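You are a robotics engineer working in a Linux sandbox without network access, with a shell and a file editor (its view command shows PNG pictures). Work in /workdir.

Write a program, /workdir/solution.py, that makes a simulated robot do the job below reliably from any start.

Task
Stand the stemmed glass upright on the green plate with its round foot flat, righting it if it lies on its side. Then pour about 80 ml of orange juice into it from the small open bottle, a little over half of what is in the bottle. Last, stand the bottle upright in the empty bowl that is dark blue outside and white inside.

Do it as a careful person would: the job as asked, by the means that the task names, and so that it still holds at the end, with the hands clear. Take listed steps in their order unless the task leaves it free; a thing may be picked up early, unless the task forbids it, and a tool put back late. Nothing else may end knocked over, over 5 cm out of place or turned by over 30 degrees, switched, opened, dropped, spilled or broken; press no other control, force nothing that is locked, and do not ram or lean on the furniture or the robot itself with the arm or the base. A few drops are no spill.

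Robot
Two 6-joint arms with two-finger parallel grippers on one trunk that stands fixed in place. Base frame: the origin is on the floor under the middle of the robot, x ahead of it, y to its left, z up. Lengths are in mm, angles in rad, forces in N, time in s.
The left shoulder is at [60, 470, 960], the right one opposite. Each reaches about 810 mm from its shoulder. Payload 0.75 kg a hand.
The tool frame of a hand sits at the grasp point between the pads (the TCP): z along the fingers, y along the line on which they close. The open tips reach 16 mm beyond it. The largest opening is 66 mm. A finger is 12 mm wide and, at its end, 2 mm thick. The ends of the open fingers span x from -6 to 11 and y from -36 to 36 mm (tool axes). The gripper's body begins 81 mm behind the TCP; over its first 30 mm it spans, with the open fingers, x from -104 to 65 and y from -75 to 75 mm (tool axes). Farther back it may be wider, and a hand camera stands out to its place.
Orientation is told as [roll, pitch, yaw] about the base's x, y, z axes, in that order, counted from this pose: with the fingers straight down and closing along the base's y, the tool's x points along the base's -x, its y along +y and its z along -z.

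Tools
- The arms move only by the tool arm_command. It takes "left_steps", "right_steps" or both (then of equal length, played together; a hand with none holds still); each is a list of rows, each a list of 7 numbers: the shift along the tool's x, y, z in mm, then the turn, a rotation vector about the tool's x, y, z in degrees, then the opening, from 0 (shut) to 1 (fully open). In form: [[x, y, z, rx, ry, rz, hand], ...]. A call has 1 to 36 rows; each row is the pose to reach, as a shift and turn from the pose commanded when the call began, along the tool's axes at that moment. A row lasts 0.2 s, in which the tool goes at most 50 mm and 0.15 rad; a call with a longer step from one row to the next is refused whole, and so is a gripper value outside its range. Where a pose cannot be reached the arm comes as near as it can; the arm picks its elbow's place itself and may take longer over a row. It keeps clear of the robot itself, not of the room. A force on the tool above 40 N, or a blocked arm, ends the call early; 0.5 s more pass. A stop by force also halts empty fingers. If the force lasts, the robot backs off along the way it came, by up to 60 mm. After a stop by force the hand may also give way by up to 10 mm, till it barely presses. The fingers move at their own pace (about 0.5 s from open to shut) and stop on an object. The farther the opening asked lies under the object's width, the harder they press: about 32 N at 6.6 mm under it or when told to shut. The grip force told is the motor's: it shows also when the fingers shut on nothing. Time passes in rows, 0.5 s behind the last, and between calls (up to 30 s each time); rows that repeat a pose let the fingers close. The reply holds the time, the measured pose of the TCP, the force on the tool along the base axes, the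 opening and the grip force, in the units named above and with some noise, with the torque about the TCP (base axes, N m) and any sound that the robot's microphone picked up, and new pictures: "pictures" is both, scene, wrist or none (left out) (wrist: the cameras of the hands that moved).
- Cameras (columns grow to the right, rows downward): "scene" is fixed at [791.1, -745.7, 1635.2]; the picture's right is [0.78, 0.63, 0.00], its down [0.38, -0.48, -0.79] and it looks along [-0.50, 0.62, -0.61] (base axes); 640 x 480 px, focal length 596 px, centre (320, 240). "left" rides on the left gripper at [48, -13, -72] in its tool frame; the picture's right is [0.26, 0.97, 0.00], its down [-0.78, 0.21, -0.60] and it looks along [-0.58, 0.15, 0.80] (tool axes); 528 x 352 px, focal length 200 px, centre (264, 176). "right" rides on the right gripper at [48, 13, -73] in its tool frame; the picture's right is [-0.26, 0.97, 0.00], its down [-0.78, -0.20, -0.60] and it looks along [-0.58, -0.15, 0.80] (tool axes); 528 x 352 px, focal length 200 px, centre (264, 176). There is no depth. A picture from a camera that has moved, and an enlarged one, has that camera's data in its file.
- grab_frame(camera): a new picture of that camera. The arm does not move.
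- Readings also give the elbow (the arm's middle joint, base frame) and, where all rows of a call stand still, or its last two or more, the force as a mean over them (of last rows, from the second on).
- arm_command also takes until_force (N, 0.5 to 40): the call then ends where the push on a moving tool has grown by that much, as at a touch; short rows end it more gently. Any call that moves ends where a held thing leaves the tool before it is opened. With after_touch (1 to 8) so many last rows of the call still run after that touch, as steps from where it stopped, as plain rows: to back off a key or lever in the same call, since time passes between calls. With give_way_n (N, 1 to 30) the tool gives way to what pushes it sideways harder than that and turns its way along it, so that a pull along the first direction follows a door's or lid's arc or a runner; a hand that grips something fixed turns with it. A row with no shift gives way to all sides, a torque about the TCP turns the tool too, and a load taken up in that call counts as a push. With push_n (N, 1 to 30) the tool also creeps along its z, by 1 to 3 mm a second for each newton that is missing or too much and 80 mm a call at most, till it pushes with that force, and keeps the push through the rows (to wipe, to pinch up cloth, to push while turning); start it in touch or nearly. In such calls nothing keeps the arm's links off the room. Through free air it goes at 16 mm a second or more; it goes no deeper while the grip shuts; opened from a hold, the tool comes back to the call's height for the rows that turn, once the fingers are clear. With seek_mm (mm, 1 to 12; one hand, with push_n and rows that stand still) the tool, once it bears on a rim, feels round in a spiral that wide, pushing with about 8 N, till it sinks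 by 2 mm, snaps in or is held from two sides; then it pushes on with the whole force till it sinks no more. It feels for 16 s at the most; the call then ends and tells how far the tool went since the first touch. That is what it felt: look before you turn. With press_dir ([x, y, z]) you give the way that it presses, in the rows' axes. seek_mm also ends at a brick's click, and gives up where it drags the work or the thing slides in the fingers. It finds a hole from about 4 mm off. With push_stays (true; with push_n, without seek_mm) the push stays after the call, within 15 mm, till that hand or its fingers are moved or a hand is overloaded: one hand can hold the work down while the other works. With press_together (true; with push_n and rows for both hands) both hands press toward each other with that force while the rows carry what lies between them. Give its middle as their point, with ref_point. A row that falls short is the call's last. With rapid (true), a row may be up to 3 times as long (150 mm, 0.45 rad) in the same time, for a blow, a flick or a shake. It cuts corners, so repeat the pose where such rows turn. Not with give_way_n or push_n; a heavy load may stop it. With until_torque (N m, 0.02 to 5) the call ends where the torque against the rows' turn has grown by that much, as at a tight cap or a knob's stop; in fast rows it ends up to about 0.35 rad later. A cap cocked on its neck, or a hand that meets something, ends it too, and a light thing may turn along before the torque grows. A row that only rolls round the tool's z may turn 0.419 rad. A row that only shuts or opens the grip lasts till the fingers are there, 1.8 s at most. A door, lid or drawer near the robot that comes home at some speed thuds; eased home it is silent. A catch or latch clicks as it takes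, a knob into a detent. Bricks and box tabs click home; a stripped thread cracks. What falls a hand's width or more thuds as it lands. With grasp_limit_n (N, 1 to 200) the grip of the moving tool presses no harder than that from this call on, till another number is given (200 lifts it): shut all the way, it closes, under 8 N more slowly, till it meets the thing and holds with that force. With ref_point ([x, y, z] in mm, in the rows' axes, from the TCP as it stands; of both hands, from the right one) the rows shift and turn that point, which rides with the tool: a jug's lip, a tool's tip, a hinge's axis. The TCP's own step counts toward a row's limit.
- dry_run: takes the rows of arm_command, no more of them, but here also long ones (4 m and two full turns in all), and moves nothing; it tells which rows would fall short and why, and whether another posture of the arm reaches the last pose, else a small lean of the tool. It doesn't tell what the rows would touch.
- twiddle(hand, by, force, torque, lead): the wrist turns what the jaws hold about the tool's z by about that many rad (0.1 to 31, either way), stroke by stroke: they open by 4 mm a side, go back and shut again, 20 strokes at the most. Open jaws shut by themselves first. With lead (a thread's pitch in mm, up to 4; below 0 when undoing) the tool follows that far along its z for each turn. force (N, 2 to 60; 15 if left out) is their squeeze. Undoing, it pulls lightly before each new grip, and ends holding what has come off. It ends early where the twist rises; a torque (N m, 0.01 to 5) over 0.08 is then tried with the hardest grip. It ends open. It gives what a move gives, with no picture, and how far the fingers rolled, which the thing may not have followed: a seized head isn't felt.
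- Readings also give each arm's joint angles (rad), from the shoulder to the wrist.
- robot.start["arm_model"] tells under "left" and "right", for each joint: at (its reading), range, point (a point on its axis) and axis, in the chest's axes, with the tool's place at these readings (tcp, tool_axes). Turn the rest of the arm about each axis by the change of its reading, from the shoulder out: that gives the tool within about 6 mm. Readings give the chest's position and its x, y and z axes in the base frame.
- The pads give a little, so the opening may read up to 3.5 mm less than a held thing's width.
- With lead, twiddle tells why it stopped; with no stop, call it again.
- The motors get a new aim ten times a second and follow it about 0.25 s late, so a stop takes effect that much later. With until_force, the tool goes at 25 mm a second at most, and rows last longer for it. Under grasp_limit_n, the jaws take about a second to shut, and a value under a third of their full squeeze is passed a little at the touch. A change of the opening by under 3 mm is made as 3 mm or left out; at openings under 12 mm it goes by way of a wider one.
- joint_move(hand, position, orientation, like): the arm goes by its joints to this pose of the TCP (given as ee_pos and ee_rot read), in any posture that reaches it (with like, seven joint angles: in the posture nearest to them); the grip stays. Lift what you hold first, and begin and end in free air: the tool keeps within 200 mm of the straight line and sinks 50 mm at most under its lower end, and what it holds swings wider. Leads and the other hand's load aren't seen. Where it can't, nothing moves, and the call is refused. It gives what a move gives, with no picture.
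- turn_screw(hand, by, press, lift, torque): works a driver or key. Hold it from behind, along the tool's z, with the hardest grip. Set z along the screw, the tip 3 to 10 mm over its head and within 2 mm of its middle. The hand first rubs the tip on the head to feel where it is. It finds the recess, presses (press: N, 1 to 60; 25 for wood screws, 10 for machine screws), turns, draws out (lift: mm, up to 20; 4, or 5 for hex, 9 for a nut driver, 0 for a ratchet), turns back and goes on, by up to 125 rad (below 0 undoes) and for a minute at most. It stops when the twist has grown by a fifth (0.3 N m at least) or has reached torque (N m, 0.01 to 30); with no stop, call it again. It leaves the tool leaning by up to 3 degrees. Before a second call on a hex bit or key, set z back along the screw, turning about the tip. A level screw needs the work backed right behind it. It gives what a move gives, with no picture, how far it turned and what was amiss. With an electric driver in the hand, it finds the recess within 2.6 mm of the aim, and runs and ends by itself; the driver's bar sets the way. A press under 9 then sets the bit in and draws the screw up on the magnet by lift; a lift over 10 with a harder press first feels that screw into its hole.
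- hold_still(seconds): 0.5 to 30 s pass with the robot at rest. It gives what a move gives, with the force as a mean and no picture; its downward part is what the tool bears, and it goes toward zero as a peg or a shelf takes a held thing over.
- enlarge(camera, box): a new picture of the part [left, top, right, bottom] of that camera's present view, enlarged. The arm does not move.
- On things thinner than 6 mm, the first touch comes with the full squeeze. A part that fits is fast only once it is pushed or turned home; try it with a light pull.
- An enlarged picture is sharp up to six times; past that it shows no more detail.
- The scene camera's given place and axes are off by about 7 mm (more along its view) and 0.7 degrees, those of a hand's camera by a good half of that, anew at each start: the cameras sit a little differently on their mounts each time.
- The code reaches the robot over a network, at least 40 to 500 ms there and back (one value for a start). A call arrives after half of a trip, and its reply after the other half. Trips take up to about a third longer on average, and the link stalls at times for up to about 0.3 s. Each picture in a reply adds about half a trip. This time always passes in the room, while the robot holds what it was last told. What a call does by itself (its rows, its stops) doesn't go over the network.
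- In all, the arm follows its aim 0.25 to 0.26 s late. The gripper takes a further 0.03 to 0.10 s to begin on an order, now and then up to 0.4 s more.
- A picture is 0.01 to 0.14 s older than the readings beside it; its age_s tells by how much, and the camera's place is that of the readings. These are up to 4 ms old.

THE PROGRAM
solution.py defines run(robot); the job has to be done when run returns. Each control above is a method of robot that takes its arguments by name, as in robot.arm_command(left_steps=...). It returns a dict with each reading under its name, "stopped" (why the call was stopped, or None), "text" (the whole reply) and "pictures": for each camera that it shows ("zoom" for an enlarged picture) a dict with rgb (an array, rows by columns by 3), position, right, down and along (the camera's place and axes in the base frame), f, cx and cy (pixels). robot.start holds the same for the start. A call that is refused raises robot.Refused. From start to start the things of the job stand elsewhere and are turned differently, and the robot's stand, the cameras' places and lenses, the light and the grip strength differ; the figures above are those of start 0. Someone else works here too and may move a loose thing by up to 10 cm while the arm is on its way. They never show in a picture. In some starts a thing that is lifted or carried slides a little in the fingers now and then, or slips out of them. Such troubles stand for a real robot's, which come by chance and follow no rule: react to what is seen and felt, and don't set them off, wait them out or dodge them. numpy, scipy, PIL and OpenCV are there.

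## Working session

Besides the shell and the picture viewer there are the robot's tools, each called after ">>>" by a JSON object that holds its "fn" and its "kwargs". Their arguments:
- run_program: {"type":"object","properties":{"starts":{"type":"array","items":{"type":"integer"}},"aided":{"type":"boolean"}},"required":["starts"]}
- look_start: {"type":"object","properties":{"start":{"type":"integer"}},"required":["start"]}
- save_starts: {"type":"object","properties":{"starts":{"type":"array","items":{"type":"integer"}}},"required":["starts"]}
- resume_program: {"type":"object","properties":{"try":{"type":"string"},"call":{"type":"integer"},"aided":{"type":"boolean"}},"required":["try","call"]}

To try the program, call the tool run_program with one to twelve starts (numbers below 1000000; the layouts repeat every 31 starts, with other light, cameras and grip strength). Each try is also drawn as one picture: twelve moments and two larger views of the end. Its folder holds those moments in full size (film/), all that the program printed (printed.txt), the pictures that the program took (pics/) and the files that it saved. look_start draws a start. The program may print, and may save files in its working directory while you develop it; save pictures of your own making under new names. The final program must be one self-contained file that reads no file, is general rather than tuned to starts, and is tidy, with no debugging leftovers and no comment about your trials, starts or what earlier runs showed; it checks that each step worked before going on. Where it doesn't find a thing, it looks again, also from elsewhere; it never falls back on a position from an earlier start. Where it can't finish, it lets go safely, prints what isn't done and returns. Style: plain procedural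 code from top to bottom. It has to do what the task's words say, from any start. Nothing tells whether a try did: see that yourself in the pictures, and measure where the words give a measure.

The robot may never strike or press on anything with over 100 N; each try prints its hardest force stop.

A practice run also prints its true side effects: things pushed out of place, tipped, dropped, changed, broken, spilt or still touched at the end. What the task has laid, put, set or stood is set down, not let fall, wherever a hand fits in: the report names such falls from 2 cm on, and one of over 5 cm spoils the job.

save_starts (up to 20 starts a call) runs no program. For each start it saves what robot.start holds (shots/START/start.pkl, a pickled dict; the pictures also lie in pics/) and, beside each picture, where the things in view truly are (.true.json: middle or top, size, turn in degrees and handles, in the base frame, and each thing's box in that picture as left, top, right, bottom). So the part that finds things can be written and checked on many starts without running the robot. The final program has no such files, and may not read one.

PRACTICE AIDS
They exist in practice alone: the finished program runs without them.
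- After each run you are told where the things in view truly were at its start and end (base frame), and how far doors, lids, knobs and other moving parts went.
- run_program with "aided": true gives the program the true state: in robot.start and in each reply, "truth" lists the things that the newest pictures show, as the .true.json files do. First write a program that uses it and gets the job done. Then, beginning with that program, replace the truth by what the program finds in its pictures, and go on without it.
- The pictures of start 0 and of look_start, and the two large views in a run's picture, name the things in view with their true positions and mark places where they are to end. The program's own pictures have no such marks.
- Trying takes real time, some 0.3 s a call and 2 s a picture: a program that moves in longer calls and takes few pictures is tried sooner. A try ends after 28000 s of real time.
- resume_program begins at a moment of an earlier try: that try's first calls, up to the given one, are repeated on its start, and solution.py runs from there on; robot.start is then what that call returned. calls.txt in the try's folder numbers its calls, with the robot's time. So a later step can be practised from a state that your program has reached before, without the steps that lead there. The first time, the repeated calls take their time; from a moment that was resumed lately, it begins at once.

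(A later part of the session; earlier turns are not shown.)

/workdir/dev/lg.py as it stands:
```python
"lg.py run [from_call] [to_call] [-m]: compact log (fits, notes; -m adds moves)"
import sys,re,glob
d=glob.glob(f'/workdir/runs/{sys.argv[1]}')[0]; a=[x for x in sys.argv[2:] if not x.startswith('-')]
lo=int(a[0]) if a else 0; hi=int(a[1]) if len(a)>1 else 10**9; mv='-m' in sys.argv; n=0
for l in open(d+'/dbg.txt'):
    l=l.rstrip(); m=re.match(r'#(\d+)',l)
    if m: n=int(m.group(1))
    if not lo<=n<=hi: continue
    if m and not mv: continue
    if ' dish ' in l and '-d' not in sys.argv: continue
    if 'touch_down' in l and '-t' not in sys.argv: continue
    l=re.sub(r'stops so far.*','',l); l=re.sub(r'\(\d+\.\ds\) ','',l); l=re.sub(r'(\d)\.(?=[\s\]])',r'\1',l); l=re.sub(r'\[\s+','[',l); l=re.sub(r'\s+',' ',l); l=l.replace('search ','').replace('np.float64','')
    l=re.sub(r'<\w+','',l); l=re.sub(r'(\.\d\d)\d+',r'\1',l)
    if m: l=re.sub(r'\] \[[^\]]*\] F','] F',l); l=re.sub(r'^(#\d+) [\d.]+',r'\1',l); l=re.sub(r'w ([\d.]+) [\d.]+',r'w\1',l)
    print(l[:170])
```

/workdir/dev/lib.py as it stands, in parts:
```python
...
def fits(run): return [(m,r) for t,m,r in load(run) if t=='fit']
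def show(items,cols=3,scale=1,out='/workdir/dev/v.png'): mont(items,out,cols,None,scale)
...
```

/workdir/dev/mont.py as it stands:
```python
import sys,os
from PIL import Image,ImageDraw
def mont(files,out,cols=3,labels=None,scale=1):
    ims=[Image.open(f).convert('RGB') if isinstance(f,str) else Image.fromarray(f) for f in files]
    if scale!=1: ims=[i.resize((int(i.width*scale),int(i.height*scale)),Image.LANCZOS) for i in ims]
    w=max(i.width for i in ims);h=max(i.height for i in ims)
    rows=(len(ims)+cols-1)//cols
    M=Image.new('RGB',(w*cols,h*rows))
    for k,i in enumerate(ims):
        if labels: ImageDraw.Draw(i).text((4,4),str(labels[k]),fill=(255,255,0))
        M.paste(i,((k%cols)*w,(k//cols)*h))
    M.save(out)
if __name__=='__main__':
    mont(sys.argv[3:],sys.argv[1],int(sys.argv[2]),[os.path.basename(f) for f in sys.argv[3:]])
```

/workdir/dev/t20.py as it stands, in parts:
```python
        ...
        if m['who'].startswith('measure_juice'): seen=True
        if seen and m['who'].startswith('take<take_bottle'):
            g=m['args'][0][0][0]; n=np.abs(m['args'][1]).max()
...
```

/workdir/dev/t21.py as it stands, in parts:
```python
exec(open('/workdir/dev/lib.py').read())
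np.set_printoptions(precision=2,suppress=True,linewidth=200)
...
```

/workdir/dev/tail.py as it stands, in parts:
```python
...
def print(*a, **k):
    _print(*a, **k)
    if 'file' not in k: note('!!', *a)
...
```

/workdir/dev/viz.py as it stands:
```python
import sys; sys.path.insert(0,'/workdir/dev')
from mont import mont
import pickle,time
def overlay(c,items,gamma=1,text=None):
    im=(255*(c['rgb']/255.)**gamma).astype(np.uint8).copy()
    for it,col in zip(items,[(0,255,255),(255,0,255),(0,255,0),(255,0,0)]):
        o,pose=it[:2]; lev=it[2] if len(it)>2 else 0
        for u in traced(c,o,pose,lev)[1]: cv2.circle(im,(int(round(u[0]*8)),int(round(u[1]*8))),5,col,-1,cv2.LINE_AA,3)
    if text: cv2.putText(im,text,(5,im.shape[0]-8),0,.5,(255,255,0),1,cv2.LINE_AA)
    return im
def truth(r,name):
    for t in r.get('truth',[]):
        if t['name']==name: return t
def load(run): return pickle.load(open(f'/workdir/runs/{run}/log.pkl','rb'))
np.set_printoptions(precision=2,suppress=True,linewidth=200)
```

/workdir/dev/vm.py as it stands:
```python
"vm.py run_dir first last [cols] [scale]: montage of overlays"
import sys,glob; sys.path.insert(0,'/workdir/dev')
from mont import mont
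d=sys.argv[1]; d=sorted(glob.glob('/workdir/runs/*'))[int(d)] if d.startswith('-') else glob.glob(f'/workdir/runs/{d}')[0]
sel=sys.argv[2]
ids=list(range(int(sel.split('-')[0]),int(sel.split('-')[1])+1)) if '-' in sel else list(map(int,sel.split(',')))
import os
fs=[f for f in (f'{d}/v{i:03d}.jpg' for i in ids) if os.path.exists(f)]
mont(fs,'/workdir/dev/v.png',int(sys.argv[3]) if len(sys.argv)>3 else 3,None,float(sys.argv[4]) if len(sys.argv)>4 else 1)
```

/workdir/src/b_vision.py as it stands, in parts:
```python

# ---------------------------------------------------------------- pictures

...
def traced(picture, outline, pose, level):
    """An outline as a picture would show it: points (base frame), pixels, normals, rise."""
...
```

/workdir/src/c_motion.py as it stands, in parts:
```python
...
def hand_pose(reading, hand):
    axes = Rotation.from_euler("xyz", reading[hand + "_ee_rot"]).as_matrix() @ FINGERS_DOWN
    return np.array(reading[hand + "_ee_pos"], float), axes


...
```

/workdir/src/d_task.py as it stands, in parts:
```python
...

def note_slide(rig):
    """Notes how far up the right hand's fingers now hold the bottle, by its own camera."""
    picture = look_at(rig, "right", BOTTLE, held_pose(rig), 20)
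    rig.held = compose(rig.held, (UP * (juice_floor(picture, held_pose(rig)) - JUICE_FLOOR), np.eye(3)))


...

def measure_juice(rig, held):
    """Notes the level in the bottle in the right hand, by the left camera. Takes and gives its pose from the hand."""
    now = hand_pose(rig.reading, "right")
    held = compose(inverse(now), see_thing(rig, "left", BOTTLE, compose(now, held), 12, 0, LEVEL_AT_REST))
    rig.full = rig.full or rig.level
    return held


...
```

```bash
cd /workdir; python dev/lg.py 026_start5 -m | sed -n '/seek_bottle/,/!! While/p' | cut -c1-170; echo ------; python dev/lg.py 026_start10 -m | tac | sed -n '/held thing left/,/POURED/p' | tac | cut -c1-170 | tail -32
```

```text
 v20 seek_bottle bottle [376.9 170.2 891.7] tilt 0.1 az 32 yaw 87.9 level 68.6 m 0.61 off [3 -4 -8]
#56 pick_bottle l at [289.7 176.6 1104.5] err [-1.5 3 -6 ] F [-4 10 -5] w65.9 q4,5 -0.61 1.35
 v21 pick_bottle bottle [374.3 162.9 908.2] tilt 2.5 az 151 yaw 86.0 level 71.4 m 0.83 off [-2 -10 8]
#59 take l at [313.6 169 1052.4] err [-2.8 -0.6 -0.5] F [-1 -2 7] w65.9 q4,5 -0.68 1.10
 v22 take bottle [374.6 162 905.5] tilt 3.2 az 144 yaw 86.7 level 71.4 m 0.82 off [-2 -10 5]
#62 take l at [339.1 168.2 1019.9] err [-2 0.7 -0.3] F [-0 -2 7] w65.9 q4,5 -0.72 0.97
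 v23 take bottle [374.7 163.3 904.4] tilt 4.7 az 161 yaw 87.7 level 71.4 m 0.75 off [-4 -9 4]
#65 settle l at [369.9 165.1 982.3] err [-0.6 0.5 -2.5] F [-2 1 6] w65.9 q4,5 -0.77 0.84
 OPEN v24 juice bottle [374.0, 174.0, 964.0] tilt 0 plate [514.0, -257.0, 910.0] tilt 0 bowl [515.0, 10.0, 934.0] tilt 0
#67 set_grip l at [371.2 164.9 981.8] err [0.7 0.3 -3 ] F [-1 -3 5] w47.4 q4,5 -0.78 0.83
 SHUT v25 juice bottle [374.0, 173.0, 964.0] tilt 0 plate [514.0, -257.0, 910.0] tilt 0 bowl [515.0, 10.0, 934.0] tilt 0
#69 lift l at [371.8 160.9 1125.1] err [1.3 -3.7 -19.7] F [-1 1 -10] w47.4 q4,5 -0.58 1.25
#70 hand_over l at [332.6 98.3 1115.7] err [1.6 -0.9 -12.4] F [-1 2 -3] w0.0 q4,5 -0.23 1.08 stopped (left hand): the held thing left the tool; the commanded pose is now 
!! While pouring the juice: the left arm did not get through: stopped (left hand): the held thing left the tool; the commanded pose is now the measured one.
 v26 seek_bottle bottle [374.6 -197.2 909.2] tilt 1.0 az 16 yaw 87.1 level 86.3 m 0.17 off [27 39 949]
 v27 seek_bottle bottle [806.3 260 921.6] tilt 0.4 az -114 yaw 0.4 level 47.6 m 0.18 off [457 496 962]
 v28 seek_bottle bottle [536.9 356.4 898 ] tilt 0.4 az 62 yaw 89.3 level 53.1 m 0.10 off [188 593 938]
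 v29 seek_bottle bottle [591.8 229.5 881.1] tilt 0.4 az 43 yaw 53.0 level 58.8 m 0.18 off [243 466 921]
#83 watch l at [330 241.8 1184.8] err [-1.6 0.2 -5.2] F [-8 6 -12] w65.9 q4,5 0.00 1.48
 v30 seek_bottle bottle [384.8 -180.6 919.7] tilt 3.5 az 70 yaw 88.8 level 65.2 m 0.21 off [37 59 960]
 v31 seek_bottle bottle [395.8 -228.8 885.6] tilt 2.0 az 165 yaw 88.7 level 82.4 m 0.22 off [45 8 926]
 v32 seek_bottle bottle [568.2 459.1 918.6] tilt 3.6 az 7 yaw 83.0 level 74.2 m 0.17 off [223 696 958]
 v33 seek_bottle bottle [381.2 -148.3 926.2] tilt 4.5 az 73 yaw 88.2 level 53.5 m 0.23 off [34 93 966]
#90 rest l at [233.4 298.7 1166.8] err [3.4 -1.3 -3.2] F [6 -4 10] w65.9 q4,5 -0.00 1.44
#91 watch r at [311.7 -315.7 1186 ] err [-0.8 -0.6 -4 ] F [-7 -3 -11] w65.8 q4,5 0.00 1.50
 v34 seek_bottle bottle [823.5 239.4 872.4] tilt 7.1 az 100 yaw 47.9 level 49.0 m 0.37 off [473 483 912]
 v35 seek_bottle bottle [459.1 86.1 890.3] tilt 7.2 az 138 yaw 89.2 level 59.9 m 0.19 off [104 328 930]
 v36 seek_bottle bottle [357.6 -285.4 931.2] tilt 4.8 az -128 yaw 88.5 level 43.3 m 0.15 off [5 -54 971]
 v37 seek_bottle bottle [356.5 -278.7 933.6] tilt 3.3 az -123 yaw 2.7 level 46.6 m 0.15 off [6 -46 974]
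#98 rest r at [232.3 -258.7 1165.7] err [2.3 1.3 -4.3] F [4 6 7] w65.8 q4,5 0.00 -0.20
#99 watch l at [286.6 407 1185.9] err [-1.2 -0.9 -4.1] F [-6 0 -11] w65.9 q4,5 0.00 1.56
 v38 seek_bottle bottle [574.4 247.8 916 ] tilt 2.3 az 78 yaw 61.7 level 82.8 m 0.24 off [226 486 956]
 v39 seek_bottle bottle [391.5 -14.9 888 ] tilt 2.8 az 4 yaw 1.2 level 46.4 m 0.19 off [46 221 928]
 v40 seek_bottle bottle [582.5 359.9 913.1] tilt 9.7 az -5 yaw 0.2 level 79.7 m 0.25 off [244 595 952]
 v41 seek_bottle bottle [502.2 140.1 903.5] tilt 1.9 az 95 yaw 6.4 level 69.1 m 0.22 off [153 378 943]
#106 rest l at [232.4 299.7 1166.3] err [2.4 -0.3 -3.7] F [6 -4 9] w65.9 q4,5 -0.00 1.43
#107 watch r at [279.4 -459.9 1186.7] err [-0.8 0.1 -3.3] F [-5 2 -10] w65.8 q4,5 0.00 1.59
 v42 seek_bottle bottle [772.9 209.5 885.4] tilt 6.0 az 15 yaw 1.8 level 50.3 m 0.20 off [430 447 925]
 v43 seek_bottle bottle [691 90.2 907.2] tilt 6.1 az -159 yaw 88.9 level 58.4 m 0.24 off [336 324 947]
 v44 seek_bottle bottle [533.4 -111.5 882.3] tilt 3.1 az -7 yaw 3.2 level 82.0 m 0.24 off [188 124 922]
 v45 seek_bottle bottle [811.7 249.6 870.3] tilt 12.5 az 23 yaw 85.6 level 47.8 m 0.21 off [475 491 909]
#114 rest r at [232.1 -258.6 1166.1] err [2.1 1.4 -3.9] F [5 6 6] w65.8 q4,5 -0.01 -0.20
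!! While pouring the juice: the bottle was not found.
 v46 seek_bottle bottle [378.4 -205.6 888.8] tilt 0.8 az 16 yaw 87.7 level 92.1 m 0.18 off [30 31 929]
 v47 seek_bottle bottle [834.2 259.6 910.6] tilt 2.6 az -108 yaw 0.5 level 50.7 m 0.19 off [484 493 951]
 v48 seek_bottle bottle [535.5 358 902.9] tilt 0.2 az 71 yaw 0.9 level 52.6 m 0.09 off [187 594 943]
 v49 seek_bottle bottle [363.6 -158.5 947.3] tilt 0.6 az 23 yaw 85.4 level 43.8 m 0.16 off [15 78 987]
#127 watch l at [386.7 291.4 1138 ] err [-3.5 0.8 -7 ] F [-10 2 -7] w65.9 q4,5 0.42 1.28
 v50 seek_bottle bottle [383.4 -63.3 880.4] tilt 4.4 az -74 yaw 2.4 level 81.9 m 0.23 off [36 168 920]
 v51 seek_bottle bottle [391.3 -103 903.5] tilt 5.0 az 170 yaw 2.2 level 59.6 m 0.26 off [37 134 943]
 v52 seek_bottle bottle [533.2 237.2 918.1] tilt 2.1 az -44 yaw 22.4 level 47.2 m 0.24 off [186 472 958]
 v53 seek_bottle bottle [390.5 -22 879 ] tilt 4.5 az -168 yaw 2.4 level 47.8 m 0.31 off [37 213 919]
#134 rest l at [233.2 296.9 1166.7] err [3.2 -3.1 -3.3] F [8 -5 8] w65.9 q4,5 0.01 1.42
#135 watch r at [361.9 -372.6 1140.2] err [-1.3 -0.3 -4.8] F [-8 1 -9] w65.8 q4,5 0.46 1.33
 v54 seek_bottle bottle [761.6 478.9 917.5] tilt 3.2 az -54 yaw 60.4 level 85.5 m 0.56 off [415 712 957]
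#139 rest r at [232.5 -258.3 1165.7] err [2.5 1.7 -4.3] F [5 5 6] w65.8 q4,5 0.05 -0.21
!! While pouring the juice: a place lies beyond the left arm's reach.
 v55 seek_bottle bottle [369.8 -231.4 917 ] tilt 4.6 az -165 yaw 89.6 level 40.2 m 0.17 off [16 3 957]
 v56 seek_bottle bottle [770 271.3 945.2] tilt 3.1 az -115 yaw 0.3 level 55.4 m 0.19 off [420 504 985]
 v57 seek_bottle bottle [530.9 360.8 915.5] tilt 0.2 az -117 yaw 0.2 level 50.8 m 0.09 off [182 597 955]
 v58 seek_bottle bottle [373.1 -428.8 903 ] tilt 0.2 az -128 yaw 88.8 level 49.7 m 0.16 off [24 -193 943]
#152 watch l at [364.2 273 1209.6] err [-0.5 -0.5 -5.4] F [-11 5 -16] w65.9 q4,5 0.14 1.70
 v59 seek_bottle bottle [800.1 282.8 904.2] tilt 13.7 az -12 yaw 18.8 level 51.6 m 0.21 off [466 516 942]
 v60 seek_bottle bottle [389.1 11.9 920.8] tilt 9.0 az 157 yaw 2.1 level 70.8 m 0.31 off [31 252 960]
 v61 seek_bottle bottle [390.7 -30.1 916.8] tilt 8.5 az 138 yaw 88.9 level 46.9 m 0.24 off [35 212 956]
 v62 seek_bottle bottle [718.8 445.2 882.7] tilt 8.9 az 5 yaw 84.0 level 49.3 m 0.30 off [380 682 922]
#159 rest l at [232.2 298.4 1166.7] err [2.2 -1.6 -3.3] F [6 -4 9] w65.9 q4,5 0.00 1.43
#160 watch r at [339.9 -351.4 1211 ] err [-0.6 0.1 -4 ] F [-9 -2 -12] w65.8 q4,5 0.16 1.72
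 v63 seek_bottle bottle [362.1 -265.8 912.2] tilt 4.6 az -123 yaw 1.0 level 59.6 m 0.19 off [10 -34 952]
 v64 seek_bottle bottle [799.4 226.2 876.8] tilt 4.9 az 42 yaw 3.1 level 55.3 m 0.29 off [454 466 917]
 v65 seek_bottle bottle [832.7 217.8 882.7] tilt 0.8 az 107 yaw 87.6 level 53.1 m 0.29 off [483 455 923]
 v66 seek_bottle bottle [526.8 -123.4 888.3] tilt 4.4 az -125 yaw 89.4 level 82.1 m 0.24 off [175 108 928]
#167 rest r at [231.3 -258.1 1165.6] err [1.3 1.9 -4.4] F [4 6 5] w65.8 q4,5 0.03 -0.20
#168 watch l at [303.7 450.7 1211 ] err [-0.7 -0 -4 ] F [-6 -2 -14] w65.9 q4,5 0.19 1.77
 v67 seek_bottle bottle [397.4 -150.4 886.6] tilt 5.2 az 65 yaw 86.9 level 64.7 m 0.20 off [51 91 926]
 v68 seek_bottle bottle [408.1 -214.6 859.1] tilt 7.0 az -56 yaw 1.1 level 67.5 m 0.19 off [63 15 899]
 v69 seek_bottle bottle [385 -117.9 921.7] tilt 3.5 az 118 yaw 87.9 level 52.1 m 0.19 off [34 122 962]
 v70 seek_bottle bottle [561.1 271.2 900.9] tilt 0.9 az 124 yaw 56.2 level 57.5 m 0.21 off [212 508 941]
#175 rest l at [232.4 299.3 1166.1] err [2.4 -0.7 -3.9] F [6 -4 10] w65.9 q4,5 -0.00 1.43
#176 watch r at [286.3 -505.2 1211.4] err [-0.8 0.3 -3.6] F [-5 4 -12] w65.8 q4,5 0.20 1.78
 v71 seek_bottle bottle [341.1 -316.5 892.2] tilt 3.2 az -92 yaw 3.7 level 66.5 m 0.19 off [-8 -84 932]
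 v72 seek_bottle bottle [450 -175.9 947.1] tilt 11.2 az -152 yaw 7.2 level 50.7 m 0.23 off [90 54 986]
 v73 seek_bottle bottle [336.3 -159.5 912.1] tilt 4.3 az -105 yaw 0.7 level 65.3 m 0.15 off [-14 72 952]
 v74 seek_bottle bottle [345.8 -458.6 872.4] tilt 1.5 az -11 yaw 89.9 level 65.1 m 0.17 off [-2 -223 912]
#183 rest r at [232.2 -258.8 1165.6] err [2.2 1.2 -4.4] F [5 6 6] w65.8 q4,5 0.02 -0.21
!! While pouring the juice: the bottle was not found.
------
 POURED 82.0 level 27.8 full 70.5 tcp in thing [0.7 0 23.5] dip 1.2
#180 rest l at [232.4 297.9 1166.6] err [2.4 -2.1 -3.4] F [8 -4 10] w65.9 q4,5 0.00 1.43
#181 pour r at [456.6 -188.8 1173.6] err [4.8 2.9 -24.8] F [1 -0 -11] w47.1 q4,5 -0.02 -0.20
#185 hand_back r at [369.3 89.7 1075.4] err [-0 -2 -13.2] F [-7 -15 -0] w47.1 q4,5 0.31 -0.54
#186 settle r at [369.5 93.5 1068.8] err [0.2 -0.2 -8 ] F [-2 -2 5] w47.1 q4,5 0.27 -0.61
#187 settle r at [370 93.5 1066.3] err [0.9 1.6 -5.4] F [2 3 4] w47.1 q4,5 0.26 -0.61
#188 hand_back l at [270.6 146.6 1214.5] err [-0.5 2.1 -7.5] F [-6 10 -11] w65.9 q4,5 -0.28 1.42
#189 take l at [290.1 127.7 1185.6] err [-2.2 -1 0.1] F [-0 -2 9] w65.9 q4,5 -0.28 1.28
#190 settle l at [292.3 128.7 1184 ] err [-2.2 -1 -1.5] F [-2 1 4] w65.9 q4,5 -0.27 1.28
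 v57 take bottle [336.9 92.8 1027 ] tilt 2.5 az -72 yaw 51.4 level 27.8 m 0.45 off [2 -6 1]
#193 take l at [314.6 105.1 1142.5] err [-1.7 -0.6 -1.7] F [-1 -2 8] w65.9 q4,5 -0.27 1.15
#194 settle l at [316.1 105.5 1140.5] err [-1.9 -0.8 -5.4] F [-6 10 -8] w65.9 q4,5 -0.27 1.15
#195 settle l at [317 105.5 1140.8] err [-1.2 -1 -8.8] F [-2 -0 -1] w65.9 q4,5 -0.27 1.14
 v58 take bottle [337.7 95.4 1024.4] tilt 2.5 az -72 yaw 51.4 level 27.8 m 0.40 off [3 -3 0]
#198 settle l at [330.8 87.7 1118 ] err [-9 -5.4 5 ] F [-7 -2 11] w65.9 q4,5 -0.26 1.01
#199 settle l at [332.7 87.1 1109.7] err [-14 -10.4 5.3] F [-12 4 1] w65.9 q4,5 -0.25 1.02
#200 settle l at [332.2 87.4 1108.8] err [-14.5 -12.7 4.4] F [-10 -1 1] w65.9 q4,5 -0.25 1.03
#201 settle l at [331.2 87.7 1108.4] err [-15.5 -12.4 4 ] F [-12 2 0] w65.9 q4,5 -0.27 1.04
#202 settle l at [331.1 87.6 1108.3] err [-15.6 -12.5 3.9] F [-7 -6 8] w65.9 q4,5 -0.28 1.04
 OPEN v59 juice bottle [343.0, 90.0, 1067.0] tilt 24 plate [555.0, -237.0, 910.0] tilt 0 bowl [528.0, 86.0, 934.0] tilt 0
#204 set_grip l at [327.8 83.8 1108.4] err [-18.9 -16.3 4 ] F [-12 -11 7] w48.6 q4,5 -0.28 1.03
 SHUT v60 juice bottle [344.0, 92.0, 1066.0] tilt 21 plate [555.0, -237.0, 910.0] tilt 0 bowl [528.0, 86.0, 934.0] tilt 0
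#206 withdraw r at [371.8 93.6 1041.7] err [2.7 1.7 -38 ] F [-1 1 -1] w65.9 q4,5 0.28 -0.59 stopped in row 2 (left hand): the held thing left the tool; the commanded pose
!! While standing the bottle in the bowl: the right arm did not get through: stopped in row 2 (left hand): the held thing left the tool; the commanded pose is now the mea
```

```bash
cd /workdir && for s in 7 8 12 16; do echo "== $s"; python dev/lg.py 026_start$s -m | tac | sed -n '1,/POURED/p' | tac | sed -n '1,/!! /p' | grep -v "rest l\|pour r" | cut -c1-125; done; grep "#6[79] \|#70 " runs/026_start5/dbg.txt | cut -c1-200; python dev/vm.py 026_start10 56,57,58,59,60 3 0.8
```

```text
== 7
 POURED 83.3 level 36.8 full 80.2 tcp in thing [-0.4 0 21.3] dip 1.3
#165 hand_back r at [314.2 109 1099.8] err [0.5 -1.3 -11.5] F [-4 -16 -0] w47.4 q4,5 1.33 -0.31
#166 settle r at [314.7 112.7 1092.3] err [1.5 1 -5.5] F [1 -0 4] w47.4 q4,5 1.14 -0.35
#167 settle r at [313.7 110 1083.1] err [1.5 0.7 -8.7] F [2 2 1] w47.4 q4,5 1.13 -0.36
#168 hand_back l at [269.7 152.7 1217.4] err [-0.6 2.5 -5.8] F [-3 10 -9] w65.9 q4,5 -0.26 1.38
#169 take l at [290.1 133.5 1187.1] err [-1.2 0.4 -0.2] F [-1 -0 8] w65.9 q4,5 -0.25 1.25
 v55 take bottle [322.8 99.2 1058 ] tilt 0.9 az -38 yaw 50.9 level 36.8 m 0.35 off [7 -0 19]
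#172 take l at [300.3 117.1 1168.1] err [-2 1.2 -6.6] F [-6 10 -7] w65.9 q4,5 -0.25 1.21
#173 settle l at [302.5 115.8 1174.4] err [-1.8 1 -6.8] F [-7 11 -8] w65.9 q4,5 -0.25 1.20
 v56 take bottle [317.4 108.1 1070 ] tilt 0.9 az -38 yaw 50.9 level 36.8 m 0.36 off [1 8 32]
#176 take l at [290.3 128.1 1193.7] err [3.6 -5.7 -19 ] F [2 -1 -9] w65.9 q4,5 -0.26 1.31
#177 take l at [297.4 123.4 1191.2] err [-1.2 -0.6 -1.9] F [-1 -1 5] w65.9 q4,5 -0.25 1.25
#178 settle l at [297.8 124.2 1185.5] err [-0.4 -1.2 -3 ] F [-1 -3 7] w65.9 q4,5 -0.25 1.24
 v57 take bottle [319.5 106.9 1077 ] tilt 0.9 az -38 yaw 50.9 level 36.8 m 0.36 off [3 6 40]
#181 settle l at [320.2 107.1 1158.2] err [-0.6 -0.1 -2.1] F [-0 -2 7] w65.9 q4,5 -0.23 1.14
 OPEN v58 juice bottle [317.0, 100.0, 1101.0] tilt 6 plate [458.0, -121.0, 910.0] tilt 0 bowl [515.0, 110.0, 934.0] tilt 0
#183 set_grip l at [319.5 106.5 1157.8] err [-1.3 -0.7 -2.5] F [-4 6 -0] w32.6 q4,5 -0.22 1.14
 SHUT v59 juice bottle [319.0, 102.0, 1099.0] tilt 6 plate [458.0, -121.0, 910.0] tilt 0 bowl [515.0, 110.0, 934.0] tilt 0
!! While standing the bottle in the bowl: the fingers did not close on the bottle as they should.
== 8
 POURED 81.5 level 28.0 full 70.5 tcp in thing [1.1 0 22.6] dip 0.6
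#160 hand_back r at [343.3 101.6 1087.6] err [0.8 -1.5 -13.4] F [-5 -17 0] w47.2 q4,5 0.62 -0.58
#161 settle r at [343.7 104.6 1084.1] err [1.9 -0.1 -5.3] F [3 4 6] w47.2 q4,5 0.56 -0.65
#162 settle r at [342.5 103.5 1075.5] err [1.9 0.3 -5.7] F [2 3 5] w47.2 q4,5 0.57 -0.65
#163 hand_back l at [267.6 151.3 1217.6] err [-0.5 2.4 -7.2] F [-4 11 -11] w65.9 q4,5 -0.27 1.39
#164 take l at [288.6 132.7 1187.7] err [-0.9 0.6 -1.3] F [-0 -2 8] w65.9 q4,5 -0.26 1.26
 v51 take bottle [327.4 103.8 1042.5] tilt 0.9 az -73 yaw 51.1 level 28.0 m 0.42 off [2 8 0]
#167 take l at [305 121 1157.8] err [-0.8 1.1 -1.2] F [-0 -2 7] w65.9 q4,5 -0.26 1.15
 v52 take bottle [331.6 96.7 1034.5] tilt 0.9 az -73 yaw 51.1 level 28.0 m 0.43 off [6 1 -6]
#170 take l at [299 121.3 1162.5] err [0.2 0.3 -10.2] F [-3 9 -11] w65.9 q4,5 -0.28 1.19
#171 take l at [309.8 114.1 1151.5] err [-1 2.5 -1.4] F [-0 -2 7] w65.9 q4,5 -0.28 1.13
 v53 take bottle [343 89.9 1051.3] tilt 0.9 az -73 yaw 51.1 level 28.0 m 0.44 off [17 -6 11]
#174 take l at [309.9 113.5 1183.5] err [-0.8 0.5 -6 ] F [-8 11 -13] w65.9 q4,5 -0.25 1.25
#175 take l at [322.3 103.8 1168.6] err [-0.3 0.3 -1 ] F [-0 -1 8] w65.9 q4,5 -0.24 1.19
 v54 take bottle [350.1 81.1 1040.3] tilt 0.9 az -73 yaw 51.1 level 28.0 m 0.39 off [25 -15 0]
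#178 take l at [318.9 104.5 1166.5] err [2.2 -1.8 -11.7] F [-2 7 -11] w65.9 q4,5 -0.25 1.20
#179 take l at [327.5 97.1 1157.9] err [-1.2 0.3 -0.5] F [-0 -2 8] w65.9 q4,5 -0.25 1.15
 v55 take bottle [359.9 72.1 1027.8] tilt 0.9 az -73 yaw 51.1 level 28.0 m 0.38 off [35 -24 -11]
!! While standing the bottle in the bowl: the fingers did not get in line with the bottle.
== 12
 POURED 80.6 level 28.8 full 70.7 tcp in thing [-1.1 0 30.6] dip -2.3
#154 hand_back r at [320.9 111.7 1073.6] err [-0.1 -1.3 -13.6] F [-5 -16 1] w47.2 q4,5 0.53 -0.69
#155 settle r at [322.4 113.7 1064.1] err [1.3 -0.6 -11.8] F [-3 -9 3] w47.2 q4,5 0.50 -0.76
#156 hand_back l at [254.1 163.6 1188.5] err [-0.1 3.4 -7.8] F [-2 9 -10] w65.4 q4,5 -0.50 1.06
#157 take l at [281.3 139.3 1167.7] err [-0.3 0.6 -0.1] F [-3 -1 6] w65.4 q4,5 -0.49 0.93
 v51 take bottle [329.1 112 1023.5] tilt 2.6 az -69 yaw 50.8 level 28.8 m 0.35 off [0 7 11]
#160 take l at [301.2 130.9 1133.4] err [-1.3 0.3 0.9] F [-1 -2 8] w65.4 q4,5 -0.49 0.79
 v52 take bottle [334 111.6 1018.4] tilt 2.6 az -69 yaw 50.8 level 28.8 m 0.34 off [5 7 6]
#163 settle l at [327.6 106.5 1104.7] err [-8.7 -1.3 6.3] F [-11 6 11] w65.8 q4,5 -0.49 0.65
#164 settle l at [330.1 105.7 1101.6] err [-13.2 -3.9 3.2] F [-18 15 1] w65.9 q4,5 -0.48 0.65
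#165 settle l at [330.2 105.7 1100.8] err [-13.1 -6.4 2.4] F [-13 9 2] w65.9 q4,5 -0.49 0.66
#166 settle l at [330.3 105.7 1100.6] err [-13 -8.9 2.2] F [-9 1 5] w65.9 q4,5 -0.49 0.66
#167 settle l at [330.2 105.8 1100.8] err [-13.1 -10.4 2.4] F [-10 0 3] w65.9 q4,5 -0.51 0.66
 OPEN v53 juice bottle [351.0, 89.0, 1059.0] tilt 30 plate [505.0, -264.0, 910.0] tilt 0 bowl [565.0, 60.0, 934.0] tilt 0
#169 set_grip l at [338.7 115.6 1098.7] err [-4.6 -0.6 0.3] F [-8 5 6] w0.0 q4,5 -0.53 0.67
 SHUT v54 juice bottle [359.0, 90.0, 1059.0] tilt 18 plate [505.0, -264.0, 910.0] tilt 0 bowl [565.0, 60.0, 934.0] tilt 0
!! While standing the bottle in the bowl: the fingers did not close on the bottle as they should.
== 16
 POURED 77.7 level 30.9 full 71.4 tcp in thing [0 0 25.8] dip 1.3
#150 hand_back r at [321.8 108.4 1095.9] err [0 -1.4 -12.7] F [-4 -15 -1] w47.3 q4,5 0.89 -0.50
#151 settle r at [322.3 111.7 1090 ] err [0.5 0.5 -6.3] F [1 2 6] w47.3 q4,5 0.81 -0.54
#152 settle r at [322.7 109.7 1084.2] err [1.4 0.5 -5.7] F [2 2 3] w47.3 q4,5 0.81 -0.55
#153 hand_back l at [269.8 150.9 1220.8] err [-0.4 2 -6.4] F [-4 9 -10] w66.0 q4,5 -0.26 1.41
#154 take l at [289.2 132.3 1190.3] err [-1.9 0.4 -0.9] F [-2 -1 7] w66.0 q4,5 -0.25 1.28
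 v50 take bottle [325 104.8 1040.8] tilt 1.3 az -50 yaw 50.7 level 30.9 m 0.35 off [9 15 2]
#157 take l at [303.9 119.5 1156.4] err [-0.9 -1.2 -1.3] F [0 -1 6] w66.0 q4,5 -0.24 1.16
 v51 take bottle [317.8 109.5 1047.4] tilt 1.3 az -50 yaw 50.7 level 30.9 m 0.37 off [2 19 9]
#160 take l at [288.9 131.1 1169.3] err [2.3 -5.1 -16.6] F [2 -0 -8] w66.0 q4,5 -0.26 1.24
#161 take l at [296.8 126 1165.3] err [-1.6 -0.6 -0.7] F [-2 0 6] w66.0 q4,5 -0.26 1.18
 v52 take bottle [318.4 109.9 1045.6] tilt 1.3 az -50 yaw 50.7 level 30.9 m 0.38 off [2 20 9]
#164 settle l at [314.9 107.6 1131.2] err [-6.2 -1.5 4.4] F [-6 4 7] w66.0 q4,5 -0.24 1.05
#165 settle l at [315.8 106.4 1128.8] err [-10 -3.6 3.3] F [-12 8 -0] w66.0 q4,5 -0.24 1.05
#166 settle l at [316.3 106 1128.2] err [-11.3 -6 2.7] F [-10 6 2] w66.0 q4,5 -0.24 1.06
#167 settle l at [316.1 106.3 1127.8] err [-11.5 -8.2 2.3] F [-6 -2 6] w66.0 q4,5 -0.25 1.06
#168 settle l at [315.8 106.6 1126.7] err [-11.8 -9.9 1.2] F [-4 -10 13] w66.0 q4,5 -0.25 1.06
 OPEN v53 juice bottle [328.0, 84.0, 1089.0] tilt 22 plate [436.0, -190.0, 910.0] tilt 0 bowl [465.0, 60.0, 934.0] tilt 0
#170 set_grip l at [320.3 111.8 1128.2] err [-7.3 -4.7 2.7] F [-7 -1 9] w0.0 q4,5 -0.27 1.06
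 SHUT v54 juice bottle [336.0, 82.0, 1081.0] tilt 18 plate [436.0, -190.0, 910.0] tilt 0 bowl [465.0, 60.0, 934.0] tilt 0
!! While standing the bottle in the bowl: the fingers did not close on the bottle as they should.
#67 94.7 set_grip<set_grip l at [371.2 164.9 981.8] err [ 0.7  0.3 -3. ] [0.3 0.4 0.2] F [-1. -3.  5.] w 47.4 32.7 q4,5 -0.78 0.83  
#69 98.1 lift<pick_bottle l at [ 371.8  160.9 1125.1] err [  1.3  -3.7 -19.7] [2.1 1.4 0.2] F [ -1.   1. -10.] w 47.4 32.3 q4,5 -0.58 1.25  
#70 99.8 hand_over<serve_juice l at [ 332.6   98.3 1115.7] err [  1.6  -0.9 -12.4] [1.5 0.9 0.1] F [-1.  2. -3.] w 0.0 23.3 q4,5 -0.23 1.08 stopped (left hand): the held thing left the tool; the comma
```

View /workdir/dev/v.png

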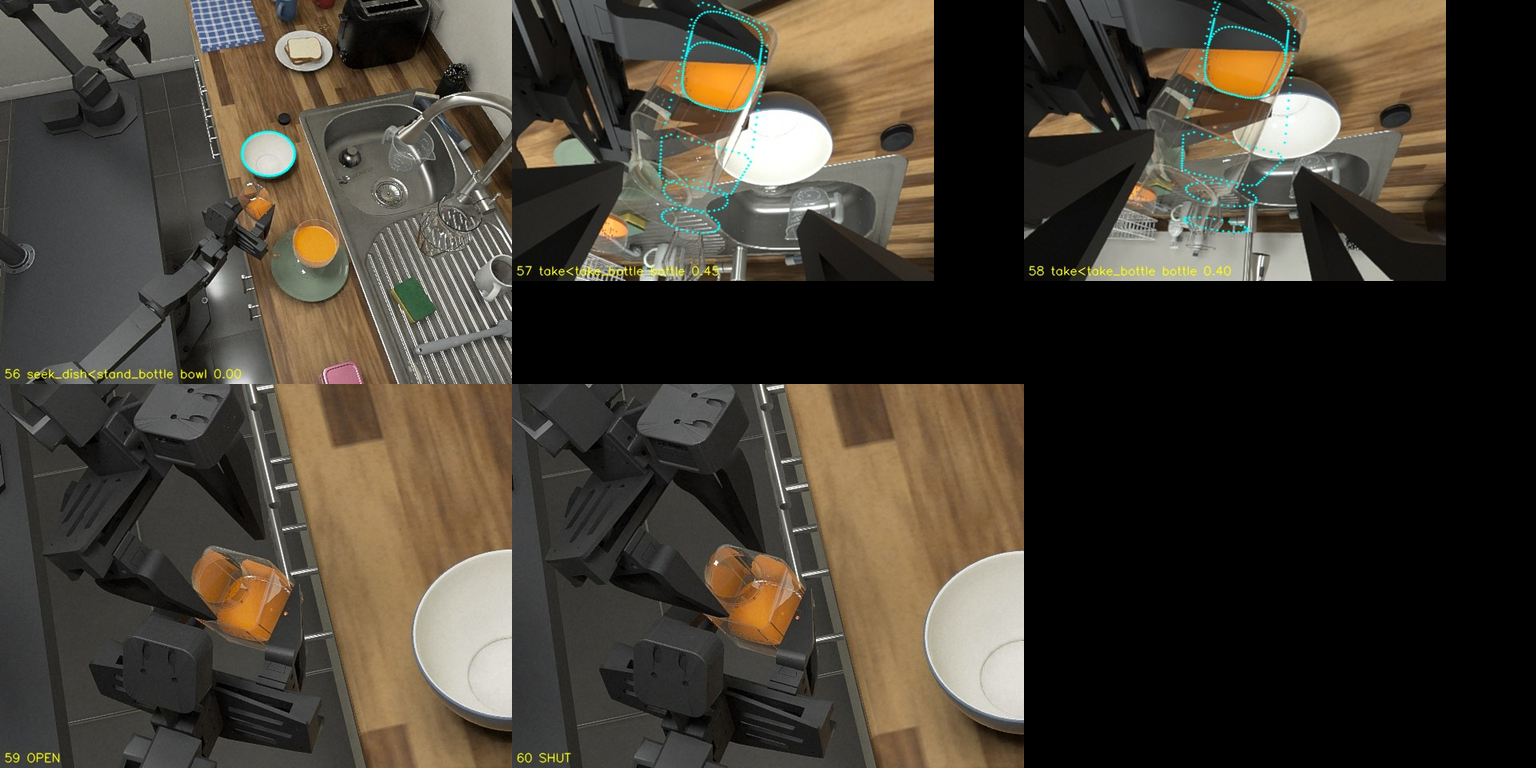

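```bash
cd /workdir && cat > dev/t22.py <<'E'
exec(open('/workdir/dev/lib.py').read())
items=[]
for run in sys.argv[1:]:
    L=load(run)
    own=[r['pictures']['zoom']['rgb'] for t,m,r in L if t.startswith('note_slide') and m.get('_name')=='enlarge']
    seen=False
    for m,r in fits(run):
        if m['who'].startswith('measure_juice'): seen=True
        if seen and m['who'].startswith('take<take_bottle'):
            im=m['picture']['rgb'].copy()
            for u in traced(m['picture'],bottle_outline,r['pose'],r['level'])[1][::3]: cv2.circle(im,(int(u[0]),int(u[1])),1,(0,255,255),-1)
            cv2.putText(im,run,(4,16),0,.5,(255,255,0),1,cv2.LINE_AA)
            items+=[own[0],own[1],im]; break
show(items,3,.85)
E
python dev/t22.py 026_start7 026_start8 026_start10 026_start12 026_start16
```

```text
(no output)
```

View /workdir/dev/v.png

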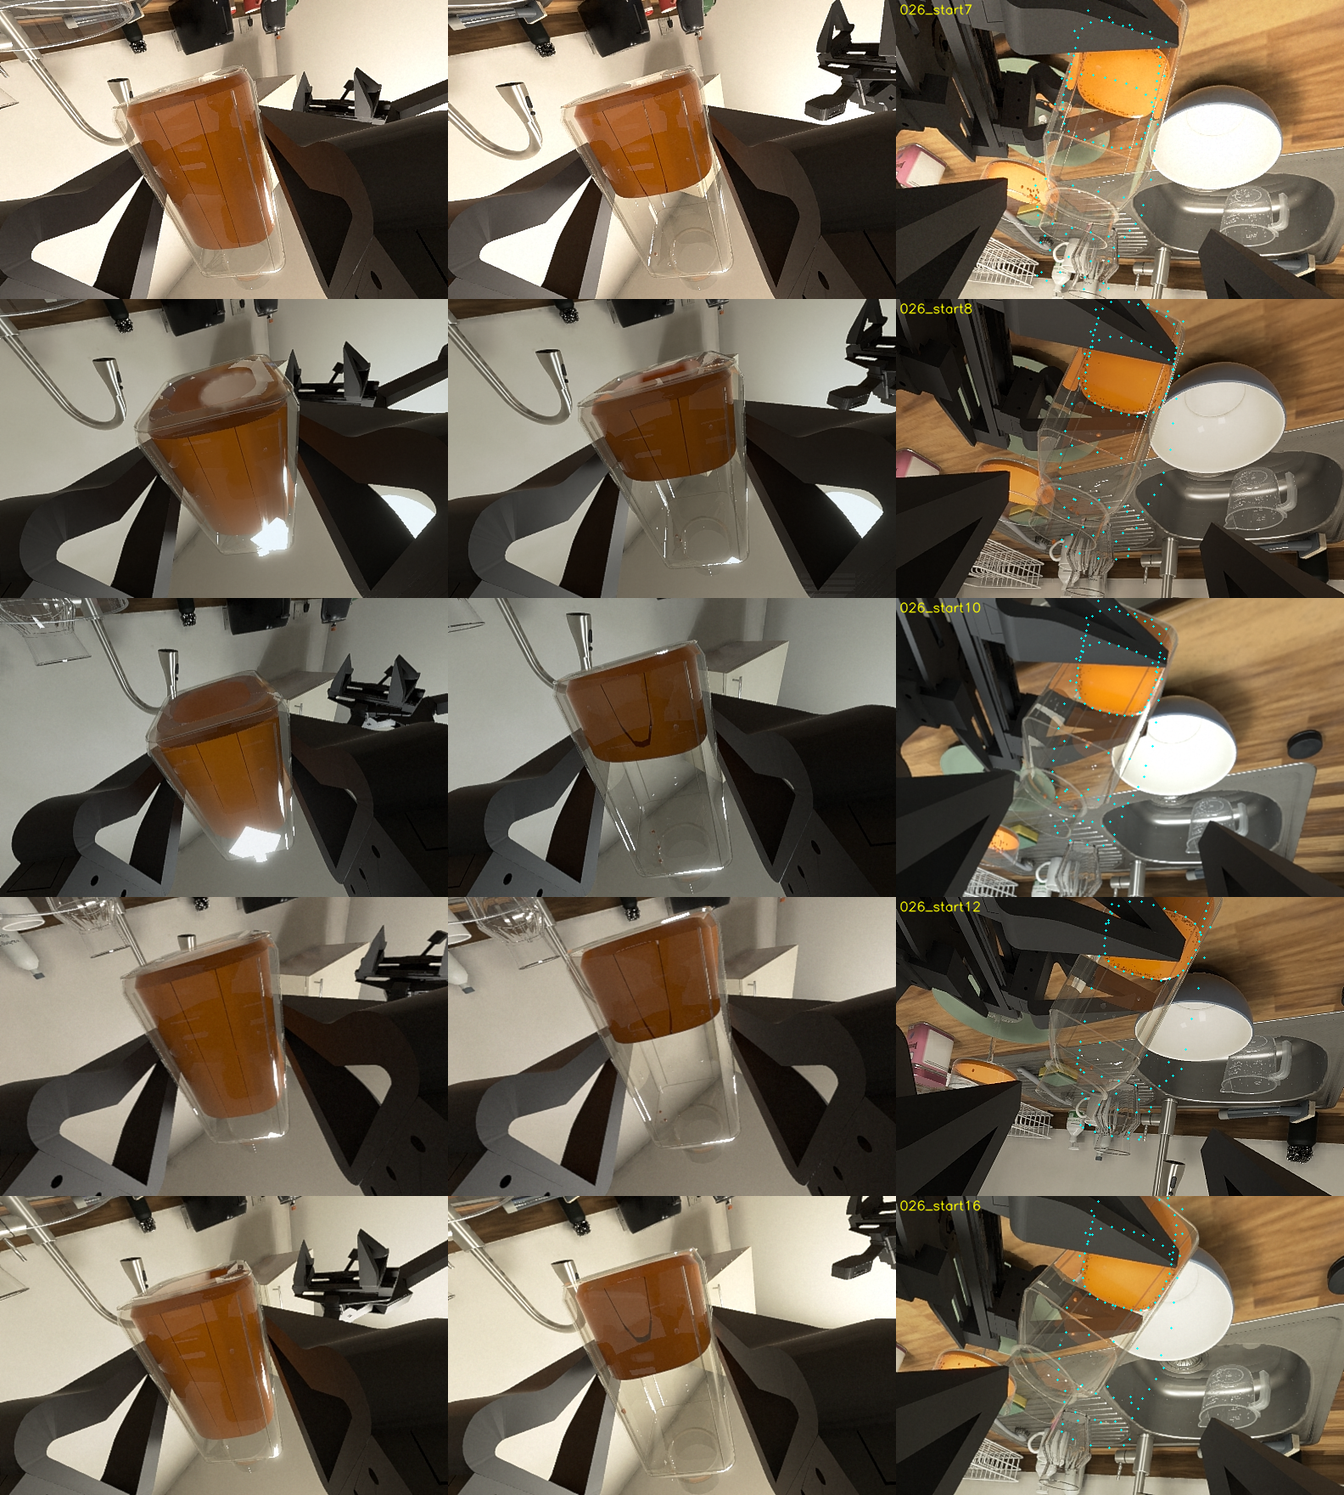

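```bash
cd /workdir && cat > dev/t23.py <<'E'
exec(open('/workdir/dev/lib.py').read())
import os
np.set_printoptions(precision=0,suppress=True,linewidth=200)
for run in sys.argv[1:]:
    L=load(run); last=None; out=[]; on=False
    for t,m,r in L:
        if t=='fit' or t=='start': continue
        if 'right_ee_pos' in r: last=r
        if t.startswith('withdraw<hand_over'): on=True
        if t.startswith('withdraw<hand_back'): break
        b=[x for x in r.get('truth') or [] if x['name']=='juice bottle']
        if on and b and m['_name']=='enlarge':
            p,R=hand_pose(last,'right'); c=(np.array(b[0]['centre'])-p)@R
            out.append('%s %.0fs t%s %s'%(t[:6],last['time'],b[0].get('tilt'),(c*[-1,1,1]).round().astype(int).tolist()))
    print(run, 'F',last['right_gripper_force'],' | '.join(out[:16]))
print(b)
E
python dev/t23.py 026_start7 026_start10 026_start12 026_start16 026_start0 026_start6
```

```text
026_start7 F 0.0 glass_ 121s t5 [27, -5, -9] | glass_ 121s t5 [27, -5, -9] | note_s 121s t5 [27, -5, -9] | steer< 121s t5 [27, -5, -9] | steer< 121s t5 [27, -5, -9] | steer< 128s t10 [26, -6, -10] | steer< 128s t10 [26, -6, -10] | steer< 133s t7 [27, -6, -10] | steer< 133s t7 [27, -6, -10] | steer< 140s t8 [27, -6, -9] | steer< 140s t8 [27, -6, -9] | measur 140s t8 [27, -6, -9] | pour<s 140s t8 [27, -6, -9] | tip<po 159s t69 [36, -6, -10] | measur 167s t6 [26, -6, -9] | pour<s 167s t6 [26, -6, -9]
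026_start10 F 0.0 glass_ 176s t8 [31, 27, -7] | glass_ 176s t8 [31, 27, -7] | note_s 176s t8 [31, 27, -7] | steer< 176s t8 [31, 27, -7] | steer< 176s t8 [31, 27, -8] | steer< 186s t10 [30, 29, -10] | steer< 186s t10 [30, 29, -10] | steer< 193s t5 [29, 27, -10] | steer< 193s t5 [29, 27, -10] | measur 193s t5 [30, 27, -10] | pour<s 193s t5 [30, 27, -10] | tip<po 216s t67 [5, 12, -9] | measur 226s t5 [28, 28, -10] | pour<s 226s t5 [28, 29, -11] | tip<po 252s t76 [4, 8, -8] | measur 262s t4 [28, 29, -10]
026_start12 F 0.1 glass_ 141s t1 [23, -10, -3] | glass_ 141s t1 [23, -10, -3] | note_s 141s t1 [23, -10, -3] | steer< 141s t1 [23, -10, -3] | steer< 141s t1 [23, -10, -3] | steer< 149s t2 [24, -11, -2] | steer< 149s t2 [23, -10, -3] | measur 149s t2 [23, -10, -3] | pour<s 149s t2 [23, -10, -3] | tip<po 170s t74 [36, -5, -4] | measur 179s t1 [23, -11, -2] | pour<s 179s t1 [23, -11, -2] | tip<po 203s t83 [36, -3, -4] | measur 212s t1 [22, -11, -3] | pour<s 212s t1 [22, -11, -3] | tip<po 235s t87 [34, -2, -5]
026_start16 F 31.5 glass_ 142s t5 [35, -5, -14] | glass_ 142s t5 [35, -5, -14] | note_s 142s t5 [35, -5, -14] | steer< 142s t5 [35, -5, -14] | steer< 142s t5 [35, -5, -14] | steer< 150s t7 [35, -6, -14] | steer< 150s t7 [35, -6, -14] | steer< 155s t6 [36, -5, -14] | steer< 155s t6 [36, -5, -14] | measur 155s t6 [36, -5, -14] | pour<s 155s t6 [36, -5, -14] | tip<po 176s t76 [36, 3, -14] | measur 185s t7 [36, -5, -14] | pour<s 185s t7 [35, -5, -14] | tip<po 207s t83 [33, 3, -16] | measur 217s t10 [33, -4, -16]
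026_start0 F 0.0 glass_ 126s t3 [29, -10, -3] | glass_ 126s t3 [29, -10, -3] | note_s 126s t3 [28, -10, -3] | steer< 126s t3 [28, -10, -3] | steer< 126s t3 [28, -10, -3] | steer< 132s t1 [29, -10, -3] | steer< 132s t1 [29, -10, -3] | steer< 138s t1 [29, -10, -4] | steer< 138s t1 [29, -10, -4] | measur 138s t1 [29, -10, -4] | pour<s 138s t1 [29, -10, -4] | tip<po 158s t75 [40, -7, -4] | measur 166s t1 [28, -10, -3] | pour<s 166s t1 [28, -10, -3] | tip<po 189s t83 [40, -5, -5] | measur 198s t1 [28, -11, -4]
026_start6 F 0.0 glass_ 139s t2 [39, 0, -12] | glass_ 139s t2 [39, 0, -12] | note_s 139s t2 [39, 0, -12] | steer< 139s t2 [39, 0, -12] | steer< 139s t2 [39, 0, -12] | steer< 147s t1 [40, 0, -12] | steer< 147s t1 [40, 0, -12] | steer< 153s t1 [39, 0, -12] | steer< 153s t1 [39, 0, -12] | measur 153s t1 [39, 0, -12] | pour<s 153s t1 [39, 0, -12] | tip<po 173s t71 [37, 7, -11] | measur 182s t2 [40, 0, -12] | pour<s 182s t2 [40, 0, -13] | tip<po 206s t81 [37, 7, -12] | measur 216s t2 [40, 0, -12]
[{'name': 'juice bottle', 'centre': [329.0, 103.0, 1107.0], 'size': [49.0, 48.0, 128.0], 'yaw': 54.0, 'tilt': 4, 'foot_top_z': [1041.0, 1173.0]}]
```

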